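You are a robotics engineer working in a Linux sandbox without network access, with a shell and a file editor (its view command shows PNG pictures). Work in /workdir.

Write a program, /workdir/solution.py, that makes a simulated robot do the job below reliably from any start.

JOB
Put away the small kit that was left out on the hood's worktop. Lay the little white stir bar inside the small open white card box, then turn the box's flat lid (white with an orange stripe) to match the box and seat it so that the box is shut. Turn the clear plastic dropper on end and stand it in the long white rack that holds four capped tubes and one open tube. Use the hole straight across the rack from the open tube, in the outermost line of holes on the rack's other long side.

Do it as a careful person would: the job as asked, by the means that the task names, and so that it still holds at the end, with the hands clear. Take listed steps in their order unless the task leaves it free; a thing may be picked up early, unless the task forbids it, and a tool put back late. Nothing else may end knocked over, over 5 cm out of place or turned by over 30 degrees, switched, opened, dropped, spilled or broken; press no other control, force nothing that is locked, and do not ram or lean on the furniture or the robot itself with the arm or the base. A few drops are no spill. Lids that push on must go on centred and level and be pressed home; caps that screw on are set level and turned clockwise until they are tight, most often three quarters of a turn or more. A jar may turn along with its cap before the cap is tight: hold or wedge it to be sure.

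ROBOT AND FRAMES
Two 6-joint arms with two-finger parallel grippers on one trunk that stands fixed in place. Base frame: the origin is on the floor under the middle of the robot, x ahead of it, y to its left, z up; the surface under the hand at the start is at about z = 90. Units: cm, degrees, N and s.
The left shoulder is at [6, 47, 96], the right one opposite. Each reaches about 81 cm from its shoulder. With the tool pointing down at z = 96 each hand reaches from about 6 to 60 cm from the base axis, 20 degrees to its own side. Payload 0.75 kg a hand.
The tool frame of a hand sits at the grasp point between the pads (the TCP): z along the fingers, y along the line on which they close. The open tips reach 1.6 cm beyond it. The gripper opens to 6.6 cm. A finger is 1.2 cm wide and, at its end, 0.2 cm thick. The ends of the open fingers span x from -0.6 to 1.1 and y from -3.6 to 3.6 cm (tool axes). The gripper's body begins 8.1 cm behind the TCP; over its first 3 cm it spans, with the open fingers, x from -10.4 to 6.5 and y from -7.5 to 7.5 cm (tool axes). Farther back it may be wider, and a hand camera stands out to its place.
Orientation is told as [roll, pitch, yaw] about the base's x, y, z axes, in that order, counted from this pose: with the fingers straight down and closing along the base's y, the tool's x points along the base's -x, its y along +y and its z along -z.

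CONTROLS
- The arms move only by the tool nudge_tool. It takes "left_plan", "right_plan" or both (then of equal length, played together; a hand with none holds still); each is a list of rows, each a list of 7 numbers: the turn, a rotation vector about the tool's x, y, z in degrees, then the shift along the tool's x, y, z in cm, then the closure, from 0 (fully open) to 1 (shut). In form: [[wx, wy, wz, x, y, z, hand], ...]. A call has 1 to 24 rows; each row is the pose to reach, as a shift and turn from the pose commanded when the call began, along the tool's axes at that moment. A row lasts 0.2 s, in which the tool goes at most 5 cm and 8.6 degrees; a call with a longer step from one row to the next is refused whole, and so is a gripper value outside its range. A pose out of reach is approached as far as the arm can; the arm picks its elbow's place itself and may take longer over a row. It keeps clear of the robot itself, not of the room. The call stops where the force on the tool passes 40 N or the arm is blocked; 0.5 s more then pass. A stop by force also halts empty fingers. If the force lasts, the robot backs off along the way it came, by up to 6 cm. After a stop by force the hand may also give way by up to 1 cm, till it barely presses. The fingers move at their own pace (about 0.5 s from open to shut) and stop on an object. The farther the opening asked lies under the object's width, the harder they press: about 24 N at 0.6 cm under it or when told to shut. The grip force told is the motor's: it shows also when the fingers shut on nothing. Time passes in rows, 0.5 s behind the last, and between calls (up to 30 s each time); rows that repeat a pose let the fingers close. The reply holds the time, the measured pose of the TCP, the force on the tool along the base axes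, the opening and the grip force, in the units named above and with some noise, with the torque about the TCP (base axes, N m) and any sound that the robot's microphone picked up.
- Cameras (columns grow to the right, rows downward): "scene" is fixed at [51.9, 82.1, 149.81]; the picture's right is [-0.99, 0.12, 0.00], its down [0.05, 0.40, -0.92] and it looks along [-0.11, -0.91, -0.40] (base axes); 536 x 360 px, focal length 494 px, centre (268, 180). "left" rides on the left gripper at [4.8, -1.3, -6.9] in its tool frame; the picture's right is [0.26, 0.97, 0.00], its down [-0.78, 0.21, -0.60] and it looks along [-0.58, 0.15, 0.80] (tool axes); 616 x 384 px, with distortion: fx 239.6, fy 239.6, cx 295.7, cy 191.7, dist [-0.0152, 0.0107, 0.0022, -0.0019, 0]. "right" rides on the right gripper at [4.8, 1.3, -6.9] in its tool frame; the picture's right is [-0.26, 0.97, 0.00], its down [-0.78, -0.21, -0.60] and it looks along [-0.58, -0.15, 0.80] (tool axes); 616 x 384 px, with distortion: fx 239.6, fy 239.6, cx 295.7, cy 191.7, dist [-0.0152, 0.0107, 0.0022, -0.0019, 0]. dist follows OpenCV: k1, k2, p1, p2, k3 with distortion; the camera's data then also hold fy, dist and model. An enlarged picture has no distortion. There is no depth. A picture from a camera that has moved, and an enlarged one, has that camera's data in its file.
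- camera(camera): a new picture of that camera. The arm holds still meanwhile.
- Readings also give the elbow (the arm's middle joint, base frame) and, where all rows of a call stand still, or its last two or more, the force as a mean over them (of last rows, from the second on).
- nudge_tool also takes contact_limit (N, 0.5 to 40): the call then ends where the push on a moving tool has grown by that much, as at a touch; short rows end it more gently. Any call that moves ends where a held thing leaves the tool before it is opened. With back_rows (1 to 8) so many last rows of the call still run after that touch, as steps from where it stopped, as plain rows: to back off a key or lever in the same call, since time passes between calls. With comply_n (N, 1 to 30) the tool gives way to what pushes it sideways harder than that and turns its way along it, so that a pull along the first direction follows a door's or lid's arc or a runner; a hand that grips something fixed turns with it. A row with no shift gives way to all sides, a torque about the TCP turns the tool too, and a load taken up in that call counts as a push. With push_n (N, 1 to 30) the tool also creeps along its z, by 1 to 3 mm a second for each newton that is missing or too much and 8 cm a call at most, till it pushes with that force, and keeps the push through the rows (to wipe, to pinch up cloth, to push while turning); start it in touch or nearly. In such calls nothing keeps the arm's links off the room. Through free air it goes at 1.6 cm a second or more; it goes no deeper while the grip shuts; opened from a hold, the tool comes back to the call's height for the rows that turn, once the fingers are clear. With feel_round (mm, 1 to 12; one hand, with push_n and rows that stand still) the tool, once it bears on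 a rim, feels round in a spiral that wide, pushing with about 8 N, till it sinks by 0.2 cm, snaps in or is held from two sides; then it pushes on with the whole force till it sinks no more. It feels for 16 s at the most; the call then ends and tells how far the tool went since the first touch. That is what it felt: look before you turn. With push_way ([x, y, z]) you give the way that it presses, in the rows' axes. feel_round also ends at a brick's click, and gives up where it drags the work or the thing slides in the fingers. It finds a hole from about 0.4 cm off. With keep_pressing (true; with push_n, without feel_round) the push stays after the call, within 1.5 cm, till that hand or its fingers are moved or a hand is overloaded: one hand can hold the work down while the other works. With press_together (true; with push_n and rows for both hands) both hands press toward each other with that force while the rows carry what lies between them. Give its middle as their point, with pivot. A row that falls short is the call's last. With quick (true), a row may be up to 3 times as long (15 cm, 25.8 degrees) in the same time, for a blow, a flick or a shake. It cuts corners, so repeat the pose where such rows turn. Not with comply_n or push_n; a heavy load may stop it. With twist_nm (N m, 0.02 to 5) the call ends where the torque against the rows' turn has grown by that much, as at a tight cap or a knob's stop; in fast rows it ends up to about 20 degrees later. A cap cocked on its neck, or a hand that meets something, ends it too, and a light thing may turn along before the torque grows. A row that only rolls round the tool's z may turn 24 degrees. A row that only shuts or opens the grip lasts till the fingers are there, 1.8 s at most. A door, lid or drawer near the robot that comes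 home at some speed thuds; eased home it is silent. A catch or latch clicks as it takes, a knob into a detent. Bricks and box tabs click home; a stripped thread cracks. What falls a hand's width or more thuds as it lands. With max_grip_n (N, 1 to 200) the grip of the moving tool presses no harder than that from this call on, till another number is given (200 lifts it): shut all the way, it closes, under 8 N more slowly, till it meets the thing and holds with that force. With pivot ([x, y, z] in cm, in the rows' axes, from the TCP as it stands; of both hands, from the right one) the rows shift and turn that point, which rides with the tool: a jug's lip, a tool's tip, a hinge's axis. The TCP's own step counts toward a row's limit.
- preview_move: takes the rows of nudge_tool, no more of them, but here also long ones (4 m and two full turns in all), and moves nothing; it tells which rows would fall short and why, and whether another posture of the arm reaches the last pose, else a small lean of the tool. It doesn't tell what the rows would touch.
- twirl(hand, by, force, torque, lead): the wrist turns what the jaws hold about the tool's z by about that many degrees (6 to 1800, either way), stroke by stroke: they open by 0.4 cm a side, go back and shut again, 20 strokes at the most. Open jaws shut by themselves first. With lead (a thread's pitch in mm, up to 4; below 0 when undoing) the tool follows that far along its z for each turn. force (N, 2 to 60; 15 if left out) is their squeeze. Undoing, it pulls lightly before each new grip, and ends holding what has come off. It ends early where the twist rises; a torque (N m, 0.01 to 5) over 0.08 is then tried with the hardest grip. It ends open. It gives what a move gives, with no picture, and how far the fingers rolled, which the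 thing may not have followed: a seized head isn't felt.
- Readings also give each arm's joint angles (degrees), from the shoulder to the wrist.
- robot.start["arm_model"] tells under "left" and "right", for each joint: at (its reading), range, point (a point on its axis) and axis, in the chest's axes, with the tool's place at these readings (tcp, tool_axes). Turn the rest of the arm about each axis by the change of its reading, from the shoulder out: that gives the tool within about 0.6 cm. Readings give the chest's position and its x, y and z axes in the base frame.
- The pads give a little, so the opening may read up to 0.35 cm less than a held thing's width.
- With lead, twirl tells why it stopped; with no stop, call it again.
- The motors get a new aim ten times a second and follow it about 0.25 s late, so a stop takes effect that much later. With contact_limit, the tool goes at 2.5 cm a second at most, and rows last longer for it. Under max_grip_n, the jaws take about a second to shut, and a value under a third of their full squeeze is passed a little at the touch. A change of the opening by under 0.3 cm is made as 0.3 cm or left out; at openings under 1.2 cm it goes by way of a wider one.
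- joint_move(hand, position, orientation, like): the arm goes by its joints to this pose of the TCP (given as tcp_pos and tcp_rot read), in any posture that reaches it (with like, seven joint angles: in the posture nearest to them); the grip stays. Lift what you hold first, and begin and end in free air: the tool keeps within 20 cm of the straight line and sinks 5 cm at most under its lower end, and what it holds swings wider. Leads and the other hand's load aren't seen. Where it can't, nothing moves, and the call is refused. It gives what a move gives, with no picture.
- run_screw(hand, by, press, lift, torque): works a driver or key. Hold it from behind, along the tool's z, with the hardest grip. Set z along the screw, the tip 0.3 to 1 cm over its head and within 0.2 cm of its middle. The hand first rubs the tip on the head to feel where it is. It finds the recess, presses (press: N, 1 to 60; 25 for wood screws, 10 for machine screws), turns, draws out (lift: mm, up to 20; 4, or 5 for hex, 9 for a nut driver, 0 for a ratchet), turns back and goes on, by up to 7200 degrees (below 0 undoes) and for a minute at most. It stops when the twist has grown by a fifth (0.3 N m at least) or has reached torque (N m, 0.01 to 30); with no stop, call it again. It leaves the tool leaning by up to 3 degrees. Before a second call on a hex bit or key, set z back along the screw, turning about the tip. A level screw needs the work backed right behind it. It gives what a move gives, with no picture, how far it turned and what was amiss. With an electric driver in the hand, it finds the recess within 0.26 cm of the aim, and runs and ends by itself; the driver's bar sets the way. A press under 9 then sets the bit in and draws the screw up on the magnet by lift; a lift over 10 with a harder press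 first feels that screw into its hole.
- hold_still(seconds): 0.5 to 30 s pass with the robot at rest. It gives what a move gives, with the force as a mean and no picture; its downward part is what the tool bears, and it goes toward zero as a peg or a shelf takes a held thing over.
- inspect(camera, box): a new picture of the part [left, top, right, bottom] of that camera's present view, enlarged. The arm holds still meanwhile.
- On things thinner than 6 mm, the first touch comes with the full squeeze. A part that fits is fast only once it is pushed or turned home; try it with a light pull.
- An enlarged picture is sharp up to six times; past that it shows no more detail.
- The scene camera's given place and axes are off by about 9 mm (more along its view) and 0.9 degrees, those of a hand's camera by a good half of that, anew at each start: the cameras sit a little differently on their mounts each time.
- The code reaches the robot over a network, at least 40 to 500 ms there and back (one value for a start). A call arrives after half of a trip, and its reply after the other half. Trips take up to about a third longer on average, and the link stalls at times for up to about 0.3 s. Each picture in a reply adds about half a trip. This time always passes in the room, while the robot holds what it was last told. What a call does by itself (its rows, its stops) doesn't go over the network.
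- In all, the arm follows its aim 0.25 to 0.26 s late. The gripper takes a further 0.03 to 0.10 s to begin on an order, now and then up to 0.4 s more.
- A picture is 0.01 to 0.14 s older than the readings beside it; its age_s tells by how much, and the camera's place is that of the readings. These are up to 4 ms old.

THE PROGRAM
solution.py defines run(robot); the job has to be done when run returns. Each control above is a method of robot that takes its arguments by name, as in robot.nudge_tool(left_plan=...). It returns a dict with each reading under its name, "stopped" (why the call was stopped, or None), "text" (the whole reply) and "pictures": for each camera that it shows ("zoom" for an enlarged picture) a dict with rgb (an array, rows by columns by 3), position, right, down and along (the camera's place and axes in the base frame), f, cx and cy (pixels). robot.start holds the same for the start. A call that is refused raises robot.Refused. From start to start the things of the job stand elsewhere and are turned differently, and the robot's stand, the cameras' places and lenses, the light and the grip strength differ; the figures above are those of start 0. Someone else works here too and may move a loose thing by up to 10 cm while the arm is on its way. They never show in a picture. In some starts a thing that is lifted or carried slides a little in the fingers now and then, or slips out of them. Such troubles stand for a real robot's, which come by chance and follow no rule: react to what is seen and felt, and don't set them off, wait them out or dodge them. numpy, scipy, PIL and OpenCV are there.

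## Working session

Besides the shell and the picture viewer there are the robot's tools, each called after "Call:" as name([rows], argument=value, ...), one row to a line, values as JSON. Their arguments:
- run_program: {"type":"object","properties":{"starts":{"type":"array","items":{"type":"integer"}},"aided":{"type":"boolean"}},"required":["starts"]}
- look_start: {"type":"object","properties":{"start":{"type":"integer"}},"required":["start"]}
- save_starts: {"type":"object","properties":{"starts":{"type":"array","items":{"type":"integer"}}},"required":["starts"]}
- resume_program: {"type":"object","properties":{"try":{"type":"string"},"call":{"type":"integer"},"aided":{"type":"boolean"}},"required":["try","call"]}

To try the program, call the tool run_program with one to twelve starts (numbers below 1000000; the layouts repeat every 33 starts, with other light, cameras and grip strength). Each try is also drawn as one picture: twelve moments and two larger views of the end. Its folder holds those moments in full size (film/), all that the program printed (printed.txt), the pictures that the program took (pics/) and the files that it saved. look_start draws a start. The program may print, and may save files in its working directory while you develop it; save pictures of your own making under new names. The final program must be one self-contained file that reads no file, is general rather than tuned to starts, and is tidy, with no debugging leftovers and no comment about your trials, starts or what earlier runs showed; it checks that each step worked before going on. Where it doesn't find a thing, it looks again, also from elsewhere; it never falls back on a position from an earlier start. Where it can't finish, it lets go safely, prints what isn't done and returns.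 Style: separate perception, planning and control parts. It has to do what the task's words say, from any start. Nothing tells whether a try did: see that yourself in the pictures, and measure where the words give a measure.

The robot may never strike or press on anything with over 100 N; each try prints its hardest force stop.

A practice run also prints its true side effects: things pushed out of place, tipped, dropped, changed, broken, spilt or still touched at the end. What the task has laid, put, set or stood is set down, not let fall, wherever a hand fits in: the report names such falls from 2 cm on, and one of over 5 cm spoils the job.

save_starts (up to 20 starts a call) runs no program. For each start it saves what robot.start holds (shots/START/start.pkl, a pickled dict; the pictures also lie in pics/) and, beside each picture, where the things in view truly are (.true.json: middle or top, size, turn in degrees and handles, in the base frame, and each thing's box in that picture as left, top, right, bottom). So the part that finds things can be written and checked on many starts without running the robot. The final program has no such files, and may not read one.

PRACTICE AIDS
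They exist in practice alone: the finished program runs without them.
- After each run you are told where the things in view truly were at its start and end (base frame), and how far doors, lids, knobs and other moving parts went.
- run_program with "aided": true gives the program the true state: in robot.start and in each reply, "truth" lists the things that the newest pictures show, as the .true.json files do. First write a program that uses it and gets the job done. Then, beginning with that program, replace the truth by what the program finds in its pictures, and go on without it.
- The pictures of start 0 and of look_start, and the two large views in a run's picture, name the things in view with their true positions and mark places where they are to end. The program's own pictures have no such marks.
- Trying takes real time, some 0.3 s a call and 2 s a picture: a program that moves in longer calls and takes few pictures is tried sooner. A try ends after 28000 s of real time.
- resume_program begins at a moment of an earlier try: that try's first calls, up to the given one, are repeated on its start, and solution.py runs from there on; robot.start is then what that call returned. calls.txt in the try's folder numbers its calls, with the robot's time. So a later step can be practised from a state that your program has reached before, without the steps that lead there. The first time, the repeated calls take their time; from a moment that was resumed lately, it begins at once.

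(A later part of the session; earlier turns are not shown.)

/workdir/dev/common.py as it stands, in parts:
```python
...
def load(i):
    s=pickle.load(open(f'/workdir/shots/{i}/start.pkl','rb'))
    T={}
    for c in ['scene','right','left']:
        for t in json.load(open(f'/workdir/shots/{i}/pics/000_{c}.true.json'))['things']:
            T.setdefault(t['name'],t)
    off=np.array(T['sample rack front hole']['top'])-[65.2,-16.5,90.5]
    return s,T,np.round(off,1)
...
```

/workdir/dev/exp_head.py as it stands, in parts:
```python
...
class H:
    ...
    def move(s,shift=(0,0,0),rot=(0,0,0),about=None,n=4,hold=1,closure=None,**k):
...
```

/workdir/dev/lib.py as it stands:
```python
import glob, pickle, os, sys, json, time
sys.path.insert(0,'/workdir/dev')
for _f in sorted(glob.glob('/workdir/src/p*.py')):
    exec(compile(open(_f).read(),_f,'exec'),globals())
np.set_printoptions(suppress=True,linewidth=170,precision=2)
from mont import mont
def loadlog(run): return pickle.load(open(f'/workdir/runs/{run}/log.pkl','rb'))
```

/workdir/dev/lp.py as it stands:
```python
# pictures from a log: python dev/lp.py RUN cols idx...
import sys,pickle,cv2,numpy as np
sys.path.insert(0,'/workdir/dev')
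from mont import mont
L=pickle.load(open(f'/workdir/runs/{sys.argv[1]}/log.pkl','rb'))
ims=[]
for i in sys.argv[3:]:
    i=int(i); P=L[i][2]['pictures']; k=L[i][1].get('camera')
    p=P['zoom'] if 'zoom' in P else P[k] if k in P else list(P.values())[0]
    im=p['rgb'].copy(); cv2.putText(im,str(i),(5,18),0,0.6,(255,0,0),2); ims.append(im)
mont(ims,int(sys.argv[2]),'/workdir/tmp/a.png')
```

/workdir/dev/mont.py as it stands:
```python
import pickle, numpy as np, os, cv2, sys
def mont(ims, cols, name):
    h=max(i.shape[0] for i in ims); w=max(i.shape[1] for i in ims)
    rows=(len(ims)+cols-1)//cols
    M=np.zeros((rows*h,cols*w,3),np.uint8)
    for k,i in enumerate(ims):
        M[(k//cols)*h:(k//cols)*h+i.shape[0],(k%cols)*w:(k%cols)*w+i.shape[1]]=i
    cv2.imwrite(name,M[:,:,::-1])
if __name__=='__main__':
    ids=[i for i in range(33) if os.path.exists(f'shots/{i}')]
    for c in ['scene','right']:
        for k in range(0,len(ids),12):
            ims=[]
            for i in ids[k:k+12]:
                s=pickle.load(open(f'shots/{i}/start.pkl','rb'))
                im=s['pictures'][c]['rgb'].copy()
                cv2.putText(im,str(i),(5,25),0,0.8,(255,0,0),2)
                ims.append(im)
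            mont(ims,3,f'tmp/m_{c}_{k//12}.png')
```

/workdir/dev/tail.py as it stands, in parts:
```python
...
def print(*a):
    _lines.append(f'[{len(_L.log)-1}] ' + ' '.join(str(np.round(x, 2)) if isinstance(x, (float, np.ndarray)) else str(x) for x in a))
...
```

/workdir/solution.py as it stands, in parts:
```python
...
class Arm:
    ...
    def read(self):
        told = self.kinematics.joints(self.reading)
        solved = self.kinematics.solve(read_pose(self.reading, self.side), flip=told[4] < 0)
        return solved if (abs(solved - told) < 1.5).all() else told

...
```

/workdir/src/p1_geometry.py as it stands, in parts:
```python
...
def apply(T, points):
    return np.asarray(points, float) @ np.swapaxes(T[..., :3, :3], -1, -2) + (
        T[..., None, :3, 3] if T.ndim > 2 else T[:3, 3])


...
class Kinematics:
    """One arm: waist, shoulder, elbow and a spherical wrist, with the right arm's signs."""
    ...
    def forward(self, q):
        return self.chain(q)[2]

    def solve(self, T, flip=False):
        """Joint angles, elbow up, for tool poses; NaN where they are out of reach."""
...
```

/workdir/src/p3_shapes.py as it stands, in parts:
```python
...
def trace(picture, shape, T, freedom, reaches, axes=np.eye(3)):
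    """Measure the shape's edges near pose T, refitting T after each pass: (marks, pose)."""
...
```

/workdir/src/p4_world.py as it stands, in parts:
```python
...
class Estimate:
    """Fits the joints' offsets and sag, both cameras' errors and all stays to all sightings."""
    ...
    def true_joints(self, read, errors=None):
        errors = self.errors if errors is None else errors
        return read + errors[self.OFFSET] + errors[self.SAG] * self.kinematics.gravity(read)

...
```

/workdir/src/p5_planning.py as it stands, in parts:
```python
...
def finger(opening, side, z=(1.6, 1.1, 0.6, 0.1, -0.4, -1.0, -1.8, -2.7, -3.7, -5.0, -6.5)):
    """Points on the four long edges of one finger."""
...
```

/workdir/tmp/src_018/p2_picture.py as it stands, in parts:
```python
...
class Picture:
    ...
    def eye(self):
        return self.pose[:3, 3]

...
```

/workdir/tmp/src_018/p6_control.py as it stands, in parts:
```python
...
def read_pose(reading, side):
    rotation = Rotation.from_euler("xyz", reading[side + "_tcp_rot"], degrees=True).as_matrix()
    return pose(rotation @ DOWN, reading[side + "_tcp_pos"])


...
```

```bash
cd /workdir && cat > dev/t23.py <<'EOF'
import sys,pickle,numpy as np
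np.set_printoptions(suppress=True,linewidth=170,precision=2)
for run,a,b in [('019_start19',84,93),('019_start21',94,99),('019_start22',126,132),('019_start22',183,186),('019_start23',83,112)]:
    L=pickle.load(open(f'/workdir/runs/{run}/log.pkl','rb')); print(run)
    for i in range(a,b):
        n,k,r=L[i]; t=[x for x in r.get('truth',[]) or [] if x['name']=='box lid']
        if n!='nudge_tool': continue
        print(i,len(k['right_plan']),r['t'],r['right_tcp_pos'],r['right_tcp_rot'],r['right_width'],r['right_grip_force'],t and (t[0]['centre'],t[0]['yaw'],t[0]['tilt']),(r['stopped'] or '')[:20])
EOF
python dev/t23.py | cut -c1-140 | awk 'NR<48'; python dev/lp.py 019_start22 3 128 129 131 184 185 195
```

```text
019_start19
84 2 166.1 [43.03, -5.73, 91.7] [-1.8, 6.7, -89.2] 5.42 0.9 ([43.0, -5.0, 90.1], -90.0, 0) 
85 5 168.5 [42.94, -5.69, 91.71] [-2.0, 6.8, -89.0] 4.12 13.7 ([42.9, -5.0, 90.2], -90.0, 0) 
86 5 170.2 [42.99, -5.77, 93.82] [-2.0, 6.3, -89.2] 4.12 13.0 ([43.1, -5.1, 92.3], -90.0, 0) 
88 10 173.4 [46.49, -15.1, 100.37] [-1.2, 13.1, -60.3] 4.12 13.1 ([46.3, -14.4, 98.8], -62.0, 5) 
92 14 179.0 [37.73, -15.65, 96.49] [-1.0, 13.4, -60.5] 2.23 0.1 ([37.6, -15.0, 93.0], -61.0, 0) stopped in row 14 (r
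019_start21
94 2 191.7 [47.96, -1.06, 91.14] [-0.4, 28.4, -91.5] 5.44 0.4 ([48.0, 0.0, 90.1], -90.0, 0) 
95 5 194.2 [47.96, -1.06, 91.14] [-0.4, 28.4, -91.5] 4.12 13.4 ([48.0, 0.0, 90.2], -90.0, 0) 
96 4 195.8 [48.02, -1.04, 93.25] [-0.7, 28.1, -91.4] 4.12 12.8 ([48.0, 0.0, 92.3], -90.0, 0) 
98 24 201.6 [47.89, -5.13, 95.13] [20.2, 3.7, -29.5] 1.0 0.1 ([48.4, -3.6, 90.1], -42.0, 0) stopped in row 15 (r
019_start22
126 2 299.5 [38.85, 8.13, 91.75] [-3.9, 30.6, -90.6] 5.3 0.8 ([38.0, 10.0, 90.1], -90.0, 0) 
127 5 301.9 [38.82, 8.16, 91.75] [-4.0, 30.8, -90.7] 4.11 13.6 ([38.0, 10.0, 90.2], -90.0, 0) 
128 5 303.6 [38.76, 8.08, 93.74] [-4.1, 29.7, -90.7] 4.11 13.3 ([37.9, 9.9, 92.2], -90.0, 1) 
130 24 309.8 [32.31, -0.36, 97.23] [0.9, 2.4, 15.9] 4.11 13.1 ([31.7, 0.6, 95.4], 14.0, 33) 
131 19 313.1 [30.26, -2.66, 97.14] [-7.2, 10.6, 58.6] 0.0 0.0 ([30.5, -1.3, 90.2], 49.0, 0) stopped in row 8 (ri
019_start22
183 3 431.6 [32.29, -0.64, 91.84] [3.4, 3.0, 50.1] 5.51 0.2 ([30.5, -1.3, 90.2], 49.0, 0) 
184 5 434.4 [32.21, -0.57, 91.85] [3.5, 2.9, 49.8] 4.13 12.4 ([30.3, -1.2, 90.2], 50.0, 0) 
185 5 436.8 [32.32, -0.58, 94.52] [3.3, 3.2, 50.5] 0.13 0.0 ([30.4, -1.2, 90.2], 49.0, 0) stopped in row 5 (ri
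019_start23
83 2 170.1 [38.1, -0.1, 91.77] [-0.6, -12.4, 91.5] 5.4 0.7 ([38.0, 0.0, 90.1], -90.0, 0) 
84 5 172.7 [37.93, -0.09, 91.76] [-0.3, -12.3, 91.6] 4.14 11.6 ([37.8, 0.0, 90.2], -90.0, 0) 
85 4 174.4 [38.0, -0.11, 93.75] [-0.1, -11.7, 91.4] 4.14 11.8 ([37.9, 0.0, 92.1], -90.0, 1) 
87 24 181.0 [28.82, -14.65, 97.43] [-0.8, -8.5, 173.6] 4.14 11.8 ([28.9, -14.6, 95.9], -8.0, 4) 
91 11 186.2 [32.76, -7.37, 96.12] [-0.4, -8.8, 173.6] 4.14 11.4 ([32.8, -7.3, 94.5], -8.0, 4) 
95 3 189.4 [32.83, -7.24, 95.17] [-0.7, -8.6, 173.5] 4.14 11.4 ([32.9, -7.2, 93.6], -8.0, 4) 
96 2 190.7 [32.7, -7.39, 95.17] [-0.2, -8.9, 173.5] 4.14 11.6 ([32.7, -7.4, 93.6], -8.0, 4) 
97 2 191.9 [32.8, -7.32, 95.23] [-0.4, -8.6, 173.6] 4.14 11.6 ([32.8, -7.3, 93.6], -8.0, 4) 
98 2 193.3 [32.8, -7.23, 94.51] [-0.6, -8.5, 173.4] 4.14 11.7 ([32.8, -7.2, 92.9], -8.0, 2) 
99 2 194.5 [32.79, -7.18, 94.7] [-0.7, -8.6, 173.5] 4.14 11.0 ([32.8, -7.1, 93.1], -8.0, 2) 
100 2 195.8 [32.83, -7.19, 94.7] [-0.7, -8.6, 173.4] 4.14 11.3 ([32.9, -7.1, 93.1], -8.0, 2) 
101 2 197.1 [32.71, -7.31, 94.5] [-0.5, -8.8, 173.4] 4.14 10.9 ([32.8, -7.2, 92.9], -8.0, 1) 
102 2 198.3 [32.79, -7.31, 94.54] [-0.5, -8.6, 173.4] 4.14 11.7 ([32.8, -7.2, 93.0], -8.0, 1) 
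103 2 199.6 [32.86, -7.19, 94.52] [-0.8, -8.4, 173.8] 4.14 11.1 ([32.9, -7.1, 92.9], -8.0, 2) 
104 2 200.8 [32.89, -7.21, 94.39] [-0.9, -8.7, 173.5] 4.14 11.7 ([32.9, -7.1, 92.8], -8.0, 0) 
105 3 202.3 [32.89, -7.19, 94.35] [-0.9, -8.4, 173.4] 4.14 12.2 ([32.9, -7.1, 92.8], -8.0, 0) 
106 6 204.3 [32.95, -7.18, 93.84] [-1.7, -7.9, 173.7] 4.14 12.7 ([33.0, -7.1, 92.8], -8.0, 0) 
107 2 205.6 [32.95, -7.17, 93.85] [-1.7, -8.0, 173.6] 4.14 11.7 ([33.0, -7.1, 92.8], -8.0, 0) 
108 3 207.1 [32.85, -7.36, 95.13] [-0.5, -8.6, 173.3] 4.14 12.3 ([32.9, -7.3, 94.1], -8.0, 2) 
110 8 210.1 [31.71, -9.46, 95.0] [-0.4, -8.7, 173.3] 4.14 11.8 ([31.7, -9.4, 94.0], -8.0, 2) Traceback (most recent call last):
  File "/workdir/dev/lp.py", line 9, in <module>
    p=P['zoom'] if 'zoom' in P else P[k] if k in P else list(P.values())[0]
                                                        ~~~~~~~~~~~~~~~~^^^
IndexError: list index out of range
```

View /workdir/tmp/a.png

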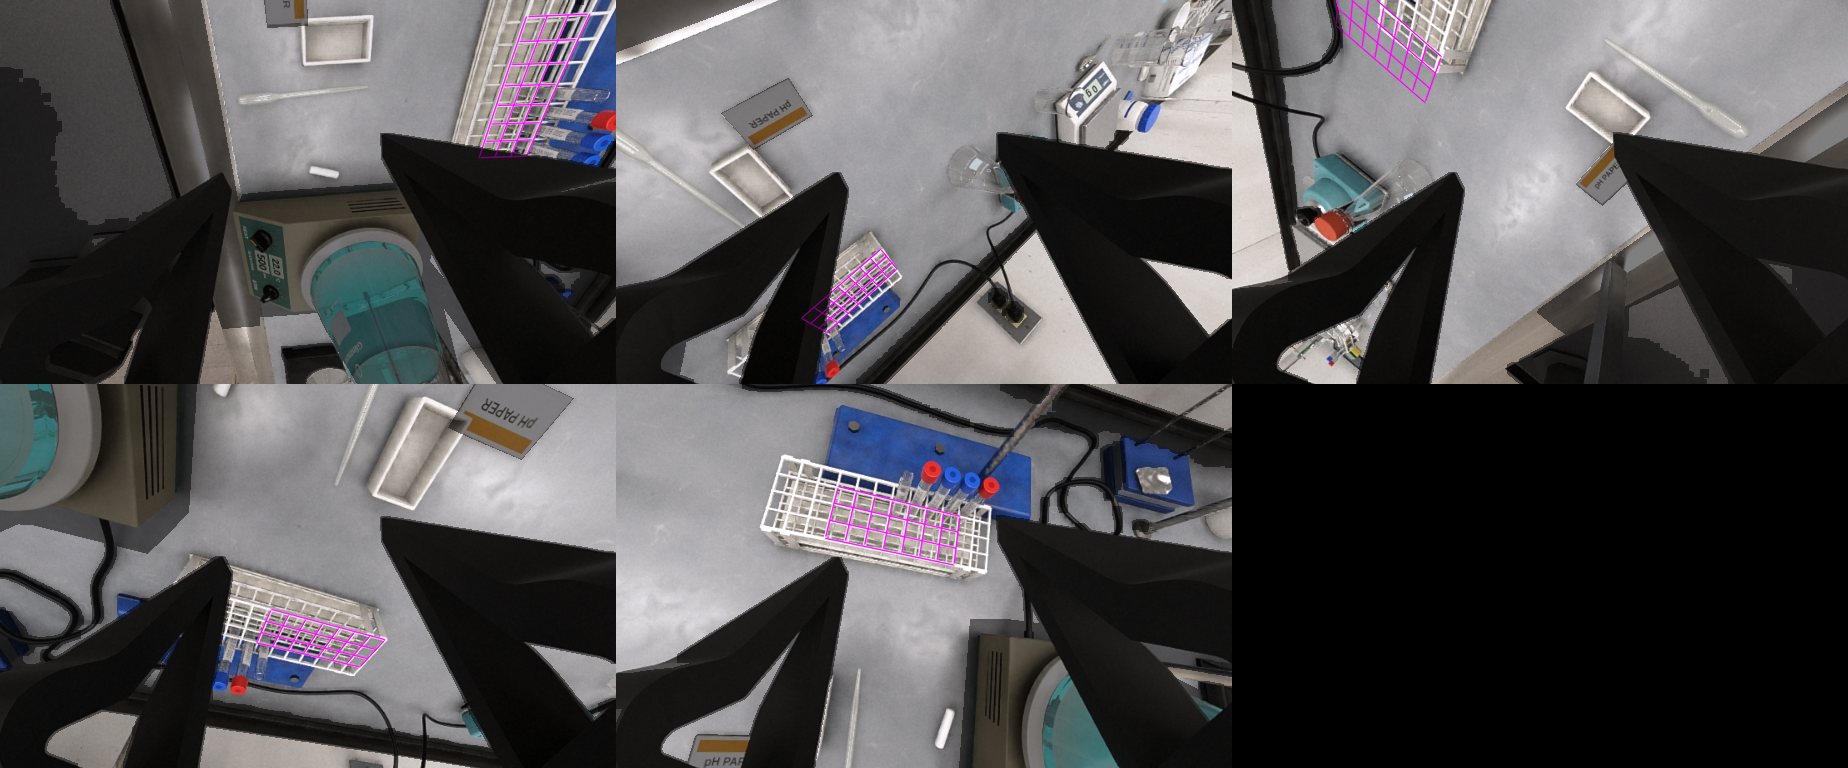

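```bash
cd /workdir && (cd dev && python hand.py 019 | grep -e '->' | cut -c1-170); cat dev/exp_head.py > solution.py && cat >> solution.py <<'EOF'
def stripe(robot):
    rgb=robot.camera(camera='right')['pictures']['right']['rgb'].astype(float)
    w=np.clip(np.minimum(rgb[...,0]-rgb[...,2],2.5*(rgb[...,1]-rgb[...,2]))-70,0,30)
    ys,xs=np.mgrid[:w.shape[0],:w.shape[1]]
    return np.array([(w*xs).sum()/w.sum(),(w*ys).sum()/w.sum(),w.sum()/30]).round(1)
def run(robot):
    h=H(robot,closure=1-5.4/6.6)
    for F in (6,10,14,22):
        h.move(closure=1.0,n=5,max_grip_n=F); out=[f'F{F} w{h.last["right_width"]} g{h.last["right_grip_force"]}',stripe(robot)]
        h.move((0,0,2.5),n=4); out.append(stripe(robot))
        for k in range(2):
            h.move(rot=(0,0,25),n=5); h.move(rot=(0,0,-25),n=5); out.append(stripe(robot))
        print(*out,h.last['right_width'])
        h.move((0,0,-2.5),n=4); h.move(closure=1-5.4/6.6,n=5)
EOF
```

```text
019_start8 dropper [230-255] [-0.7 -0.   0.8] w0.62 ->250 [-0.1 -0.2 -0.2] w0.62
019_start12 lid [94-118] [ 0.1 -0.2  1.6] w4.12 ->97 [ 0.3  0.4 -0. ] w4.12 ->98 [-0.4 -0.1 -0. ] w4.12
019_start12 dropper [188-216] [-0.7 -0.   0.7] w0.61 ->192 [ 0.  -0.3  0. ] w0.61
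019_start13 stir bar [79-93] [0.3 0.  1.2] w0.94 ->85 [ 0.   0.4 -0.1] w0.88
019_start13 dropper [178-205] [-0.6  0.1  0.7] w0.68 ->185 [ 0.2 -0.4 -0.1] w0.65
019_start15 dropper [140-153] [-1.   0.1  1.5] w0.64 ->144 [-0.3  0.2  0.2] w0.63
019_start18 dropper [152-163] [ 2.  -0.   2.8] w0.7 ->156 [-0.   0.3 -0.1] w0.7 ->159 [-0.2 -0.2 -0.1] w0.7
019_start18 dropper [189-217] [-0.9 -0.1  0.6] w0.67 ->192 [-0.1  0.3  0.1] w0.67
019_start19 lid [85-92] [0.3 0.  1.5] w4.12 ->92 [-0.5  0.2  1.9] w2.23
019_start20 dropper [143-170] [-0.6 -0.1  0.7] w0.62 ->150 [ 0.1 -0.3 -0.1] w0.62
019_start21 stir bar [53-68] [ 0.3 -0.3  1.4] w0.88 ->55 [ 0.2 -0.2 -0.2] w0.88
019_start21 lid [95-98] [ 0.2 -0.   1.7] w4.12 ->98 [-0.4 -0.5  3.8] w1.0
019_start22 stir bar [86-98] [0.4 0.1 1.4] w0.88 ->89 [ 0.1 -0.3 -0. ] w0.86
019_start22 lid [127-131] [ 0.1 -0.   1.7] w4.11 ->131 [-1.7  0.7  5. ] w0.0
019_start22 lid [184-185] [ 2.  -0.1  1.5] w4.13 ->185 [0.  0.  2.7] w0.13
```

Call:
resume_program(try="runs/019_start21", call=94, aided=true)

```text
start 21: the program ran to its end; ended at 279 s after 48 calls; force stops 0; side effects: ph box/cap is still touched; picture: runs/020_start21/film.png
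truly, at the start (base frame, cm): stir bar middle [41.4, -15.2, 90.5], turned -55.0 degrees; indicator paper box middle [56.0, -13.7, 91.3], turned -7.0 degrees; dropper middle [62.1, -12.4, 90.7], turned 90.0 degrees; sample rack front hole top [70.2, -11.5, 90.5], turned -92.0 degrees; heat knob middle [42.9, -26.5, 96.6], turned to 0.0 degrees (shut 0.0, open 270.0); stir knob middle [42.9, -36.0, 96.6], turned to 90.0 degrees (shut 0.0, open 270.0); large flask middle [54.8, -31.0, 110.1], turned -104.0 degrees; hotplate stirrer middle [51.3, -31.2, 115.0], turned -90.0 degrees; box lid middle [48.0, 0.0, 90.1], turned -90.0 degrees; small beaker middle [70.0, 46.0, 93.6], turned -125.0 degrees; teaspoon middle [68.5, 65.5, 90.7], turned -84.0 degrees; battery balance tare key middle [75.1, 54.1, 93.6], slid to -0.0 (shut 0.0, open 0.2); rubber stopper middle [71.0, 22.0, 103.7], turned -60.0 degrees; mixer switch middle [75.1, 32.6, 92.9], turned to -11.0 degrees (shut -11.0, open 11.0); small flask middle [71.0, 22.0, 96.8], turned -60.0 degrees
truly, at the end (base frame, cm): indicator paper box middle [56.0, -13.7, 91.3], turned -8.0 degrees; dropper middle [62.1, -12.4, 90.7], turned 90.0 degrees; sample rack front hole top [70.2, -11.5, 90.5], turned -92.0 degrees; box lid middle [50.5, 0.8, 90.1], turned -93.0 degrees; heat knob middle [42.9, -26.5, 96.6], turned to 0.0 degrees (shut 0.0, open 270.0); sample rack middle [73.1, -10.7, 92.6], turned -92.0 degrees; hotplate stirrer middle [51.3, -31.2, 115.0], turned -90.0 degrees; sample tube middle [75.9, -13.6, 95.3], turned -120.0 degrees; sample tube middle [75.8, -15.5, 95.3], turned -105.0 degrees; sample tube middle [75.8, -17.4, 95.3], turned -70.0 degrees; small flask middle [71.0, 22.0, 96.8],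 turned -60.0 degrees; sample tube middle [75.7, -19.3, 95.3], turned -115.0 degrees; large flask middle [54.8, -31.0, 110.1], turned -104.0 degrees; rubber stopper middle [71.0, 22.0, 103.7], turned -60.0 degrees; mixer switch middle [75.1, 32.6, 92.9], turned to -11.0 degrees (shut -11.0, open 11.0)
truly, parts that move: heat knob turns from 0 (shut) to 270 (open) degrees: 0 at the start, 0 to 0 on the way, 0 at the end; stir knob turns from 0 (shut) to 270 (open) degrees: 90 at the start, 90 to 90 on the way, 90 at the end; battery balance tare key slides from 0 (shut) to 2 (open) mm: -0 at the start, -0 to -0 on the way, -0 at the end; mixer switch turns from -11 (shut) to 11 (open) degrees: -11 at the start, -11 to -11 on the way, -11 at the end
F6 w4.12 g6.8 [ 336.   145.9 4115.8] [ 335.8  144.5 4195.1] [ 326.4  130.4 2404.6] [ 332.6  110.8 2392.1] 0.0
F10 w0.0 g25.7 [ 328.7  110.7 2311. ] [ 328.5  112.5 2018.2] [ 336.   108.1 2644.1] [ 342.9  106.1 2929. ] 0.0
F14 w0.0 g5.7 [ 355.6  106.7 3102.8] [ 355.5  108.5 2739.4] [ 361.1  107.5 3123.8] [ 366.3  104.9 3399.4] 0.0
F22 w0.0 g25.6 [ 370.4  105.4 3450.4] [ 368.9  107.1 2963.4] [ 377.6  102.4 3791. ] [ 384.9  102.  3873.6] 0.0
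```

```bash
cd /workdir && python - <<'EOF'
s=open('solution.py').read(); s=s[:s.index('def run(robot)')]+'''
def run(robot):
    h=H(robot,closure=1-5.4/6.6)
    z0=h.p()[2]
    for F in (14,14,6):
        h.move(closure=1.0,n=5,max_grip_n=F); out=[f'F{F} w{h.last["right_width"]} g{h.last["right_grip_force"]}',stripe(robot)[:2]]
        h.move((0,0,2.5),n=4); out.append(stripe(robot)[:2])
        for k in range(5):
            h.move(n=2); out+=[h.last['right_width'],stripe(robot)[:2]]
        for k in range(2):
            h.move(rot=(0,0,12),n=3); h.move(rot=(0,0,-12),n=3); out+=['turned',h.last['right_width'],stripe(robot)[:2]]
        print(*out)
        if h.last['right_width']<3: h.move(closure=0.0,n=5)
        for k in range(4): h.move((0,0,min(-0.2,z0-h.p()[2]-0.2)),n=3)
        h.move(closure=1-5.4/6.6,n=5)
'''
open('solution.py','w').write(s)
EOF
```

```text
(no output)
```

Call:
resume_program(try="runs/019_start21", call=94, aided=true)

```text
start 21: the program ran to its end; ended at 296 s after 76 calls; force stops 0; side effects: none; picture: runs/021_start21/film.png
truly, at the start (base frame, cm): stir bar middle [41.4, -15.2, 90.5], turned -55.0 degrees; indicator paper box middle [56.0, -13.7, 91.3], turned -7.0 degrees; dropper middle [62.1, -12.4, 90.7], turned 90.0 degrees; sample rack front hole top [70.2, -11.5, 90.5], turned -92.0 degrees; heat knob middle [42.9, -26.5, 96.6], turned to 0.0 degrees (shut 0.0, open 270.0); stir knob middle [42.9, -36.0, 96.6], turned to 90.0 degrees (shut 0.0, open 270.0); large flask middle [54.8, -31.0, 110.1], turned -104.0 degrees; hotplate stirrer middle [51.3, -31.2, 115.0], turned -90.0 degrees; box lid middle [48.0, 0.0, 90.1], turned -90.0 degrees; small beaker middle [70.0, 46.0, 93.6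], turned -125.0 degrees; teaspoon middle [68.5, 65.5, 90.7], turned -84.0 degrees; battery balance tare key middle [75.1, 54.1, 93.6], slid to -0.0 (shut 0.0, open 0.2); rubber stopper middle [71.0, 22.0, 103.7], turned -60.0 degrees; mixer switch middle [75.1, 32.6, 92.9], turned to -11.0 degrees (shut -11.0, open 11.0); small flask middle [71.0, 22.0, 96.8], turned -60.0 degrees
truly, at the end (base frame, cm): indicator paper box middle [56.0, -13.7, 91.3], turned -8.0 degrees; dropper middle [62.1, -12.4, 90.7], turned 90.0 degrees; sample rack front hole top [70.2, -11.5, 90.5], turned -92.0 degrees; box lid middle [48.2, 0.2, 90.1], turned -90.0 degrees; heat knob middle [42.9, -26.5, 96.6], turned to 0.0 degrees (shut 0.0, open 270.0); sample rack middle [73.1, -10.7, 92.6], turned -92.0 degrees; sample tube middle [75.9, -13.6, 95.3], turned -120.0 degrees; hotplate stirrer middle [51.3, -31.2, 115.0], turned -90.0 degrees; sample tube middle [75.8, -15.5, 95.3], turned -105.0 degrees; sample tube middle [75.8, -17.4, 95.3], turned -70.0 degrees; small flask middle [71.0, 22.0, 96.8], turned -60.0 degrees; sample tube middle [75.7, -19.3, 95.3], turned -115.0 degrees; large flask middle [54.8, -31.0, 110.1], turned -104.0 degrees; rubber stopper middle [71.0, 22.0, 103.7], turned -60.0 degrees; mixer switch middle [75.1, 32.6, 92.9], turned to -11.0 degrees (shut -11.0, open 11.0); hotplate cord middle [87.1, -22.9, 91.7]
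truly, parts that move: heat knob turns from 0 (shut) to 270 (open) degrees: 0 at the start, 0 to 0 on the way, 0 at the end; stir knob turns from 0 (shut) to 270 (open) degrees: 90 at the start, 90 to 90 on the way, 90 at the end; battery balance tare key slides from 0 (shut) to 2 (open) mm: -0 at the start, -0 to -0 on the way, -0 at the end; mixer switch turns from -11 (shut) to 11 (open) degrees: -11 at the start, -11 to -11 on the way, -11 at the end
F14 w4.12 g12.6 [335.8 144.2] [335.8 144.5] 4.12 [335.8 144.4] 4.12 [335.8 144.3] 4.12 [335.8 144.5] 4.12 [335.8 144.5] 4.12 [335.8 144.4] turned 4.12 [335.7 144. ] turned 4.12 [335.7 143.9]
F14 w4.12 g12.7 [335.8 144.7] [335.8 144.6] 4.12 [335.8 144.6] 4.12 [335.8 144.9] 4.12 [335.8 144.6] 4.12 [335.8 144.6] 4.12 [335.8 144.4] turned 0.0 [320.5 114.8] turned 0.0 [319.8 114.2]
F6 w4.12 g6.7 [335.4 142.1] [335.3 141.6] 4.12 [335.4 142.8] 4.12 [335.3 141.5] 4.12 [335.3 141.6] 4.12 [335.3 141.7] 4.12 [335.3 141.6] turned 4.12 [335.2 141.4] turned 4.12 [335.6 143.9]
```

```bash
cd /workdir && grep -n "pick lid" -A8 runs/019_start20/trace.txt | grep "touch"; python - <<'EOF'
s=open('solution.py').read(); s=s[:s.index('def run(robot)')]+'''
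def run(robot):
    h=H(robot,closure=1-5.4/6.6)
    p0=h.p(); R0=h.R()
    for F in (14,14,14,14,14):
        h.move(closure=1.0,n=5,max_grip_n=F); out=[f'F{F} w{h.last["right_width"]}',stripe(robot)[:2]]
        h.move((0,0,1.3),n=3)
        for k in range(4):
            if h.last['right_width']<3: break
            h.move(rot=(0,0,12),n=3)
            if h.last['right_width']>3: h.move(rot=(0,0,-12),n=3)
            out+=[h.last['right_width'],stripe(robot)[:2]]
        print(*out)
        if h.last['right_width']<3: h.move(closure=0.0,n=5)
        for k in range(4): h.move((0,0,min(-0.2,p0[2]-h.p()[2]-0.2)),n=3)
        h.move(closure=1-5.4/6.6,n=5)
'''
open('solution.py','w').write(s)
EOF
```

```text
33-[88] touch 0.02 [-0.12 -0.11 -0.02 -0.39  0.09  0.04]
```

Call:
resume_program(try="runs/019_start21", call=94, aided=true)

```text
start 21: the program ran to its end; ended at 339 s after 94 calls; force stops 0; side effects: none; picture: runs/022_start21/film.png
truly, at the start (base frame, cm): stir bar middle [41.4, -15.2, 90.5], turned -55.0 degrees; indicator paper box middle [56.0, -13.7, 91.3], turned -7.0 degrees; dropper middle [62.1, -12.4, 90.7], turned 90.0 degrees; sample rack front hole top [70.2, -11.5, 90.5], turned -92.0 degrees; heat knob middle [42.9, -26.5, 96.6], turned to 0.0 degrees (shut 0.0, open 270.0); stir knob middle [42.9, -36.0, 96.6], turned to 90.0 degrees (shut 0.0, open 270.0); large flask middle [54.8, -31.0, 110.1], turned -104.0 degrees; hotplate stirrer middle [51.3, -31.2, 115.0], turned -90.0 degrees; box lid middle [48.0, 0.0, 90.1], turned -90.0 degrees; small beaker middle [70.0, 46.0, 93.6], turned -125.0 degrees; teaspoon middle [68.5, 65.5, 90.7], turned -84.0 degrees; battery balance tare key middle [75.1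, 54.1, 93.6], slid to -0.0 (shut 0.0, open 0.2); rubber stopper middle [71.0, 22.0, 103.7], turned -60.0 degrees; mixer switch middle [75.1, 32.6, 92.9], turned to -11.0 degrees (shut -11.0, open 11.0); small flask middle [71.0, 22.0, 96.8], turned -60.0 degrees
truly, at the end (base frame, cm): indicator paper box middle [56.0, -13.7, 91.3], turned -8.0 degrees; dropper middle [62.1, -12.4, 90.7], turned 90.0 degrees; sample rack front hole top [70.2, -11.5, 90.5], turned -92.0 degrees; box lid middle [47.7, 0.2, 90.1], turned -77.0 degrees; heat knob middle [42.9, -26.5, 96.6], turned to 0.0 degrees (shut 0.0, open 270.0); sample rack middle [73.1, -10.7, 92.6], turned -92.0 degrees; hotplate stirrer middle [51.3, -31.2, 115.0], turned -90.0 degrees; sample tube middle [75.9, -13.6, 95.3], turned -120.0 degrees; sample tube middle [75.8, -15.5, 95.3], turned -105.0 degrees; sample tube middle [75.8, -17.4, 95.3], turned -70.0 degrees; small flask middle [71.0, 22.0, 96.8], turned -60.0 degrees; sample tube middle [75.7, -19.3, 95.3], turned -115.0 degrees; large flask middle [54.8, -31.0, 110.1], turned -104.0 degrees; rubber stopper middle [71.0, 22.0, 103.7], turned -60.0 degrees; mixer switch middle [75.1, 32.6, 92.9], turned to -11.0 degrees (shut -11.0, open 11.0); hotplate cord middle [87.1, -22.9, 91.7]
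truly, parts that move: heat knob turns from 0 (shut) to 270 (open) degrees: 0 at the start, 0 to 0 on the way, 0 at the end; stir knob turns from 0 (shut) to 270 (open) degrees: 90 at the start, 90 to 90 on the way, 90 at the end; battery balance tare key slides from 0 (shut) to 2 (open) mm: -0 at the start, -0 to -0 on the way, -0 at the end; mixer switch turns from -11 (shut) to 11 (open) degrees: -11 at the start, -11 to -11 on the way, -11 at the end
F14 w4.12 [335.8 144.2] 4.12 [335.7 143.9] 4.12 [335.6 143.7] 4.12 [335.6 143.4] 4.12 [335.6 143.4]
F14 w4.12 [335.4 142.7] 4.12 [335.2 141.6] 0.24 [333.  117.9]
F14 w4.12 [335.9 144.2] 4.12 [335.8 143.7] 4.12 [335.8 143.3] 4.12 [335.8 143.3] 4.12 [335.8 142.9]
F14 w4.12 [335.1 141.6] 4.12 [334.9 140.3] 4.12 [334.8 139.8] 4.12 [334.8 139.5] 4.12 [334.7 139.4]
F14 w4.12 [334.3 138.5] 4.12 [334.3 138. ] 4.12 [334.3 137.6] 4.12 [334.1 137.1] 4.12 [333.9 136.3]
```

Call:
resume_program(try="runs/019_start20", call=88, aided=true)

```text
start 20: the program ran to its end; ended at 285 s after 100 calls; force stops 0; side effects: none; picture: runs/023_start20/film.png
truly, at the start (base frame, cm): stir bar middle [46.7, -19.6, 90.5], turned -65.0 degrees; indicator paper box middle [40.6, -12.5, 91.3], turned 178.0 degrees; dropper middle [51.9, -16.2, 90.7], turned -76.0 degrees; sample rack front hole top [65.2, -16.5, 90.5], turned -92.0 degrees; heat knob middle [37.9, -31.5, 96.6], turned to 0.0 degrees (shut 0.0, open 270.0); large flask middle [49.8, -36.0, 110.1], turned -104.0 degrees; stir knob middle [37.9, -41.0, 96.6], turned to 90.0 degrees (shut 0.0, open 270.0); thermometer middle [49.8, -36.4, 116.6], turned -135.0 degrees; hotplate stirrer middle [46.3, -36.2, 115.0], turned -90.0 degrees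; box lid middle [43.0, -5.0, 90.1], turned -90.0 degrees; small beaker middle [65.0, 41.0, 93.6], turned -125.0 degrees; teaspoon middle [63.5, 60.5, 90.7], turned -84.0 degrees; battery balance tare key middle [70.1, 49.1, 93.6], slid to -0.0 (shut 0.0, open 0.2); rubber stopper middle [66.0, 17.0, 103.7], turned -60.0 degrees; medium beaker middle [68.0, 73.0, 94.8], turned -62.0 degrees; mixer cup middle [77.0, 30.0, 100.0], slid to -0.0 (shut 0.0, open 0.4)
truly, at the end (base frame, cm): indicator paper box middle [40.6, -12.5, 91.3], turned 179.0 degrees; dropper middle [51.9, -16.2, 90.7], turned -76.0 degrees; sample rack front hole top [65.2, -16.5, 90.5], turned -92.0 degrees; box lid middle [43.0, -5.2, 90.1], turned -90.0 degrees; sample rack middle [68.1, -15.7, 92.6], turned -92.0 degrees; blank tube middle [70.9, -16.7, 94.5], turned -90.0 degrees; sample tube middle [70.9, -18.6, 95.3], turned -120.0 degrees; hotplate stirrer middle [46.3, -36.2, 115.0], turned -90.0 degrees; small flask middle [66.0, 17.0, 96.8], turned -60.0 degrees; tube cap middle [70.9, -18.6, 99.9], turned -120.0 degrees; tube cap middle [70.8, -20.5, 99.9], turned -105.0 degrees; tube cap middle [70.8, -22.4, 99.9], turned -70.0 degrees; rubber stopper middle [66.0, 17.0, 103.7], turned -60.0 degrees; tube cap middle [70.7, -24.3, 99.9], turned -115.0 degrees; large flask middle [49.8, -36.0, 110.1], turned -104.0 degrees; stir knob middle [37.9, -41.0, 96.6], turned to 90.0 degrees (shut 0.0, open 270.0)
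truly, parts that move: heat knob turns from 0 (shut) to 270 (open) degrees: 0 at the start, 0 to 0 on the way, 0 at the end; stir knob turns from 0 (shut) to 270 (open) degrees: 90 at the start, 90 to 90 on the way, 90 at the end; battery balance tare key slides from 0 (shut) to 2 (open) mm: -0 at the start, -0 to -0 on the way, -0 at the end; mixer cup slides from 0 (shut) to 4 (open) mm: -0 at the start, -0 to -0 on the way, -0 at the end
F14 w4.14 [262.3 150.7] 4.13 [262.4 150.8] 4.13 [262.4 150.8] 4.13 [262.4 150.8] 4.13 [262.4 150.8]
F14 w4.13 [262.3 151.2] 4.13 [262.3 151.2] 4.13 [262.4 151.2] 4.13 [262.4 151.2] 4.13 [262.4 151.2]
F14 w4.13 [262.5 151.2] 4.13 [262.5 151.1] 4.13 [262.5 151.1] 4.13 [262.5 151.1] 4.13 [262.5 151.2]
F14 w4.13 [262.6 151.4] 4.13 [262.6 151.3] 4.13 [262.6 151.3] 4.13 [262.6 151.3] 4.13 [262.6 151.3]
F14 w4.13 [262.7 151.5] 4.13 [262.7 151.4] 4.13 [262.7 151.4] 4.13 [262.7 151.4] 4.13 [262.7 151.4]
```

```bash
cd /workdir && cat > dev/t24.py <<'EOF'
# lid grips: lean, roll, height of lid below the tips (estimate), drop or not
from lib import *
import re
for d in sorted(glob.glob('/workdir/runs/01[589]_start*')):
    try: L=pickle.load(open(d+'/log.pkl','rb')); N=pickle.load(open(d+'/notes.pkl','rb')); tr=open(d+'/trace.txt').read()
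    except Exception: continue
    side=N[0].get('side','right'); kin=Kinematics(L[0][2],side); est=Estimate(kin,np.eye(4),np.eye(4)); est.errors=N[-1]['errors']
    for m in re.finditer(r'> pick lid[^>]*?\[(\d+)\] touch (\S+)[^>]*?\[(\d+)\] width (\S+)(.*?)(let_go|Trying again: \w+ \w+)',tr,re.S):
        r0,r1=L[int(m[1])][2],L[int(m[3])][2]
        T0,T1=[kin.forward(est.true_joints(kin.solve(read_pose(r,side)))) for r in (r0,r1)]
        low=[apply(T1,finger(4.12,s))[:,2].min()-90 for s in(-1,1)]
        print(d.split('/')[-1],'lean %.0f'%np.degrees(np.arcsin(T1[2,0])),'roll %.1f'%np.degrees(np.arcsin(T1[2,1])),'touch',m[2],'low',np.round(low,2),'dz %.2f'%(T1[2,3]-T0[2,3]),'w',m[4],m[6][-8:])
EOF
cd dev; python t24.py
```

```text
015_start16 lean -12 roll 0.0 touch 0.05 low [0.04 0.04] dz -0.01 w 4.16  the lid
015_start25 lean -13 roll -0.1 touch 0.12 low [0.11 0.1 ] dz -0.01 w 4.19  the lid
015_start4 lean -30 roll -0.3 touch 0.14 low [0.12 0.1 ] dz -0.00 w 4.15 the hand
018_start0 lean -12 roll -0.4 touch 0.03 low [0.05 0.03] dz 0.02 w 4.15 : a move
018_start0 lean 6 roll 0.0 touch 0.02 low [-0. -0.] dz 0.01 w 4.42 let_go
018_start10 lean -36 roll -0.1 touch 0.14 low [0.17 0.16] dz 0.02 w 4.14 let_go
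018_start16 lean -12 roll 0.0 touch 0.04 low [0.04 0.04] dz 0.00 w 4.16 let_go
018_start2 lean -0 roll -0.0 touch -0.0 low [-0.06 -0.06] dz 0.05 w 4.15 let_go
018_start25 lean -12 roll -0.2 touch 0.12 low [0.11 0.09] dz -0.00 w 4.8  fingers
018_start25 lean 6 roll 0.2 touch 0.09 low [0.04 0.05] dz -0.01 w 4.15 let_go
018_start3 lean -12 roll -0.1 touch 0.06 low [0.12 0.11] dz 0.03 w 4.42  the lid
018_start3 lean -0 roll -0.1 touch 0.07 low [0.09 0.08] dz 0.00 w 4.97  fingers
018_start3 lean 0 roll 0.1 touch 0.06 low [0.07 0.08] dz -0.00 w 5.12  fingers
018_start3 lean -0 roll -0.1 touch 0.06 low [0.06 0.05] dz -0.01 w 5.12  fingers
018_start3 lean 1 roll 0.0 touch 0.08 low [0.09 0.09] dz 0.01 w 4.16 let_go
018_start5 lean -37 roll 0.1 touch 0.15 low [0.17 0.18] dz 0.01 w 4.16 let_go
018_start7 lean -6 roll 0.1 touch 0.07 low [0.06 0.06] dz -0.01 w 4.18 let_go
018_start9 lean -37 roll -0.2 touch 0.14 low [0.17 0.15] dz -0.00 w 4.15 let_go
019_start12 lean 31 roll 0.2 touch 0.15 low [0.05 0.06] dz -0.00 w 4.12 let_go
019_start13 lean 31 roll 0.0 touch 0.11 low [0.11 0.11] dz -0.00 w 4.11 let_go
019_start15 lean -25 roll -0.4 touch 0.12 low [0.16 0.13] dz 0.00 w 4.12 let_go
019_start17 lean -0 roll 0.0 touch 0.04 low [0. 0.] dz -0.00 w 4.13 let_go
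019_start18 lean -36 roll -0.5 touch 0.11 low [0.12 0.09] dz -0.00 w 4.14 let_go
019_start19 lean 6 roll 0.0 touch 0.02 low [0.03 0.03] dz 0.01 w 4.12 : a move
019_start20 lean -6 roll -0.1 touch 0.02 low [-0.02 -0.02] dz -0.01 w 4.14 let_go
019_start21 lean 30 roll 0.0 touch 0.1 low [0.1 0.1] dz 0.00 w 4.12 : a move
019_start22 lean 31 roll 0.1 touch 0.08 low [0.09 0.09] dz -0.00 w 4.11 : a move
019_start22 lean -0 roll 0.3 touch 0.08 low [0.07 0.09] dz 0.01 w 4.13 : a move
019_start23 lean -12 roll 0.0 touch 0.12 low [0.1 0.1] dz -0.01 w 4.14  the lid
019_start8 lean -49 roll 0.0 touch 0.17 low [0.16 0.16] dz -0.00 w 4.13 let_go
```

```bash
cd /workdir && grep -n "pick lid" -A8 runs/019_start13/trace.txt | grep "touch"
```

```text
45-[116] touch 0.11 [-0.17  0.01 -0.11 -0.48  0.15  0.44]
```

Call:
resume_program(try="runs/019_start19", call=84, aided=true)

```text
start 19: the program ran to its end; ended at 299 s after 101 calls; force stops 0; side effects: none; picture: runs/024_start19/film.png
truly, at the start (base frame, cm): stir bar middle [45.1, -23.0, 90.5], turned -12.0 degrees; indicator paper box middle [37.4, -14.8, 91.4], turned 118.0 degrees; dropper middle [53.7, -10.8, 90.7], turned 76.0 degrees; sample rack front hole top [65.2, -16.5, 90.5], turned -92.0 degrees; heat knob middle [37.9, -31.5, 96.6], turned to 0.0 degrees (shut 0.0, open 270.0); thermometer middle [49.8, -36.4, 116.6], turned -135.0 degrees; large flask middle [49.8, -36.0, 110.1], turned -104.0 degrees; stir knob middle [37.9, -41.0, 96.6], turned to 90.0 degrees (shut 0.0, open 270.0); hotplate stirrer middle [46.3, -36.2, 115.0], turned -90.0 degrees; box lid middle [43.0, -5.0, 90.1], turned -90.0 degrees; small beaker middle [65.0, 41.0, 93.6], turned -125.0 degrees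; tube cap middle [70.7, -24.3, 99.9], turned -115.0 degrees; tube cap middle [70.8, -22.4, 99.9], turned -70.0 degrees; teaspoon middle [63.5, 60.5, 90.7], turned -84.0 degrees; tube cap middle [70.8, -20.5, 99.9], turned -105.0 degrees; tube cap middle [70.9, -18.6, 99.9], turned -120.0 degrees
truly, at the end (base frame, cm): indicator paper box middle [37.4, -14.8, 91.4], turned 118.0 degrees; dropper middle [53.7, -10.8, 90.7], turned 76.0 degrees; box lid middle [43.0, -5.4, 90.1], turned -78.0 degrees; sample rack middle [68.1, -15.7, 92.6], turned -92.0 degrees; blank tube middle [70.9, -16.7, 94.5], turned -90.0 degrees; sample tube middle [70.9, -18.6, 95.3], turned -120.0 degrees; hotplate stirrer middle [46.3, -36.2, 115.0], turned -90.0 degrees; tube cap middle [70.9, -18.6, 99.9], turned -120.0 degrees; small flask middle [66.0, 17.0, 96.8], turned -60.0 degrees; rubber stopper middle [66.0, 17.0, 103.7], turned -60.0 degrees; large flask middle [49.8, -36.0, 110.1], turned -104.0 degrees; stir knob middle [37.9, -41.0, 96.6], turned to 90.0 degrees (shut 0.0, open 270.0); thermometer middle [49.8, -36.4, 116.6], turned -135.0 degrees
truly, parts that move: heat knob turns from 0 (shut) to 270 (open) degrees: 0 at the start, 0 to 0 on the way, 0 at the end; stir knob turns from 0 (shut) to 270 (open) degrees: 90 at the start, 90 to 90 on the way, 90 at the end
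F14 w4.12 [320.9 133.8] 4.12 [320.8 133.7] 4.12 [320.8 133.7] 4.12 [320.8 133.6] 4.12 [320.8 133.7]
F14 w4.12 [320.8 133.4] 4.12 [320.8 133.5] 4.12 [320.3 131.8] 4.12 [320.4 131.8] 2.12 [300.9  98.1]
F14 w4.14 [319.4 129. ] 4.12 [319.4 129. ] 4.12 [319.4 128.9] 4.12 [319.4 128.6] 4.12 [319.3 128.6]
F14 w4.12 [319.4 128.5] 4.12 [319.4 128.4] 4.12 [319.4 128.3] 4.12 [319.4 128.4] 1.57 [317.2  94.9]
F14 w4.16 [321.8 136.2] 4.14 [321.8 136.4] 4.14 [321.7 135.9] 4.14 [321.7 135.8] 4.14 [321.6 135.7]
```

```bash
cd /workdir && cat dev/lp.py | head -14; cat > dev/t25.py <<'EOF'
from lib import *
L=loadlog(sys.argv[1]); last={}
for i,(n,k,r) in enumerate(L):
    for t in r.get('truth',[]) or []:
        if t['name'] in('thermometer','large flask'):
            v=(t['centre'],t['yaw'])
            if last.get(t['name'])!=v: print(i,n,t['name'],v,r.get('right_tcp_pos'),r.get('right_elbow'),r.get('right_joint angles')); last[t['name']]=v
EOF
python dev/t25.py 019_start18 | head; head -5 runs/019_start18/trace.txt; grep -v observe runs/019_start6/trace.txt | head -24 | cut -c1-100;  python dev/lp.py 019_start6 3 5 7 9 11 13 15
```

```text
# pictures from a log: python dev/lp.py RUN cols idx...
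import sys,pickle,cv2,numpy as np
sys.path.insert(0,'/workdir/dev')
from mont import mont
L=pickle.load(open(f'/workdir/runs/{sys.argv[1]}/log.pkl','rb'))
ims=[]
for i in sys.argv[3:]:
    i=int(i); P=L[i][2]['pictures']; k=L[i][1].get('camera')
    p=P['zoom'] if 'zoom' in P else P[k] if k in P else list(P.values())[0]
    im=p['rgb'].copy(); cv2.putText(im,str(i),(5,18),0,0.6,(255,0,0),2); ims.append(im)
mont(ims,int(sys.argv[2]),'/workdir/tmp/a.png')
6 nudge_tool large flask ([49.9, -26.0, 110.1], -104.0) [21.13, -41.49, 111.77] [-5.99, -51.31, 123.81] [19.8, -35.8, 0.0, 110.5, 0.2, 105.6, 151.0]
6 nudge_tool thermometer ([49.8, -26.4, 116.6], -3.0) [21.13, -41.49, 111.77] [-5.99, -51.31, 123.81] [19.8, -35.8, 0.0, 110.5, 0.2, 105.6, 151.0]
[1] > fold
[18]   world.put lid [43.92  4.77 90.  ] -87.0
[18]   world.put rack [67.88 -4.69 90.  ] -92.0
[18]   world.put box [37.1  -1.96 90.  ] 67.0
[18]   world.put dropper [54.48  5.33 90.  ] 102.5
[1] > fold
[17]   world.put lid [43.39 -5.44 90.  ] -90.0
[17]   world.put rack [ 67.45 -15.07  90.  ] -90.0
[17]   world.put box [ 48.57 -15.08  90.  ] 100.0
[17]   world.put dropper [ 55.06 -12.44  90.  ] -87.6
[17]   world.put stir bar [ 36.53 -11.38  90.  ] 90.0
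[17] > study rack
[20] > study rack
[23] > study dropper
[26] > study lid
[29] > study box
[33] > pick stir bar InBox
[36]   world.lose stir bar
[59]   world.lose lid
[59]   world.lose box
[59]   world.lose dropper
[65]   world.put box [ 48.24 -15.36  90.  ] 103.0
[65]   world.put dropper [ 53.62 -28.46  90.  ] 3.7
[72]   world.lose box
[74]   world.put dropper [ 52.54 -28.22  90.  ] 1.08
[74]   world.put lid [ 49.44 -15.54  90.  ] -78.0
[74] Trying again: the box was not found.
[78]   world.lose lid
[90]   world.put dropper [ 51.41 -27.81  90.  ] 2.72Traceback (most recent call last):
  File "/workdir/dev/lp.py", line 9, in <module>
    p=P['zoom'] if 'zoom' in P else P[k] if k in P else list(P.values())[0]
                                                        ~~~~~~~~~~~~~~~~^^^
IndexError: list index out of range
```

```bash
cd /workdir && python - <<'EOF'
s=open('dev/lp.py').read().replace("i=int(i); P=","i=next(j for j in range(int(i),len(L)) if L[j][2].get('pictures')); P=")
open('dev/lp.py','w').write(s)
import pickle
L=pickle.load(open('runs/019_start18/log.pkl','rb'))
for i in range(0,8):
    n,k,r=L[i]; print(i,n,len(k.get('right_plan',[])),r.get('right_tcp_pos'),r.get('right_joint angles'),r.get('right_force'))
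EOF
python dev/lp.py 019_start6 3 10 30 35 38 52 58; sed -n 14,30p runs/019_start6/trace.txt | cut -c1-100
```

```text
0 start 0 [31.11, -73.01, 111.33] [-45.9, 1.6, 0.0, 77.8, -0.2, 101.0, -45.9] [-0.2, 0.4, -0.9]
1 joint_move 0 [31.11, -73.01, 111.32] [-45.9, 1.6, 0.0, 77.8, -0.2, 101.0, -45.9] [2.7, -3.7, 3.9]
2 nudge_tool 0 [31.1, -73.0, 111.29] [-45.9, 1.6, 0.0, 77.9, -0.2, 100.9, -45.9] [1.6, -2.3, 2.0]
3 nudge_tool 0 [31.1, -72.99, 111.28] [-45.9, 1.6, 0.0, 78.0, -0.2, 100.9, -45.9] [1.8, -2.0, 1.3]
4 joint_move 0 [31.12, -72.99, 111.22] [-45.9, 1.6, 0.0, 78.1, -0.2, 100.7, -45.9] [7.8, -7.1, 8.7]
5 nudge_tool 24 [22.46, -70.22, 108.65] [-38.9, -27.1, 0.0, 115.7, -23.7, 74.5, 73.1] [2.3, -4.7, -5.9]
6 nudge_tool 24 [21.13, -41.49, 111.77] [19.8, -35.8, 0.0, 110.5, 0.2, 105.6, 151.0] [-5.6, -3.3, -9.0]
7 nudge_tool 24 [39.05, -10.06, 111.9] [48.5, 12.7, 0.0, 65.2, -0.8, 79.0, 150.9] [-12.5, -14.5, -9.6]
[29]   observe lid True missing []
[29] > study box
[33]   observe box True missing []
[33] > pick stir bar InBox
[36]   world.lose stir bar
[36]   observe stir bar False missing ['stir bar']
[59]   world.lose lid
[59]   world.lose box
[59]   world.lose dropper
[65]   world.put box [ 48.24 -15.36  90.  ] 103.0
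[65]   world.put dropper [ 53.62 -28.46  90.  ] 3.7
[72]   world.lose box
[74]   world.put dropper [ 52.54 -28.22  90.  ] 1.08
[74]   world.put lid [ 49.44 -15.54  90.  ] -78.0
[74] Trying again: the box was not found.
[78]   world.lose lid
[90]   world.put dropper [ 51.41 -27.81  90.  ] 2.72
```

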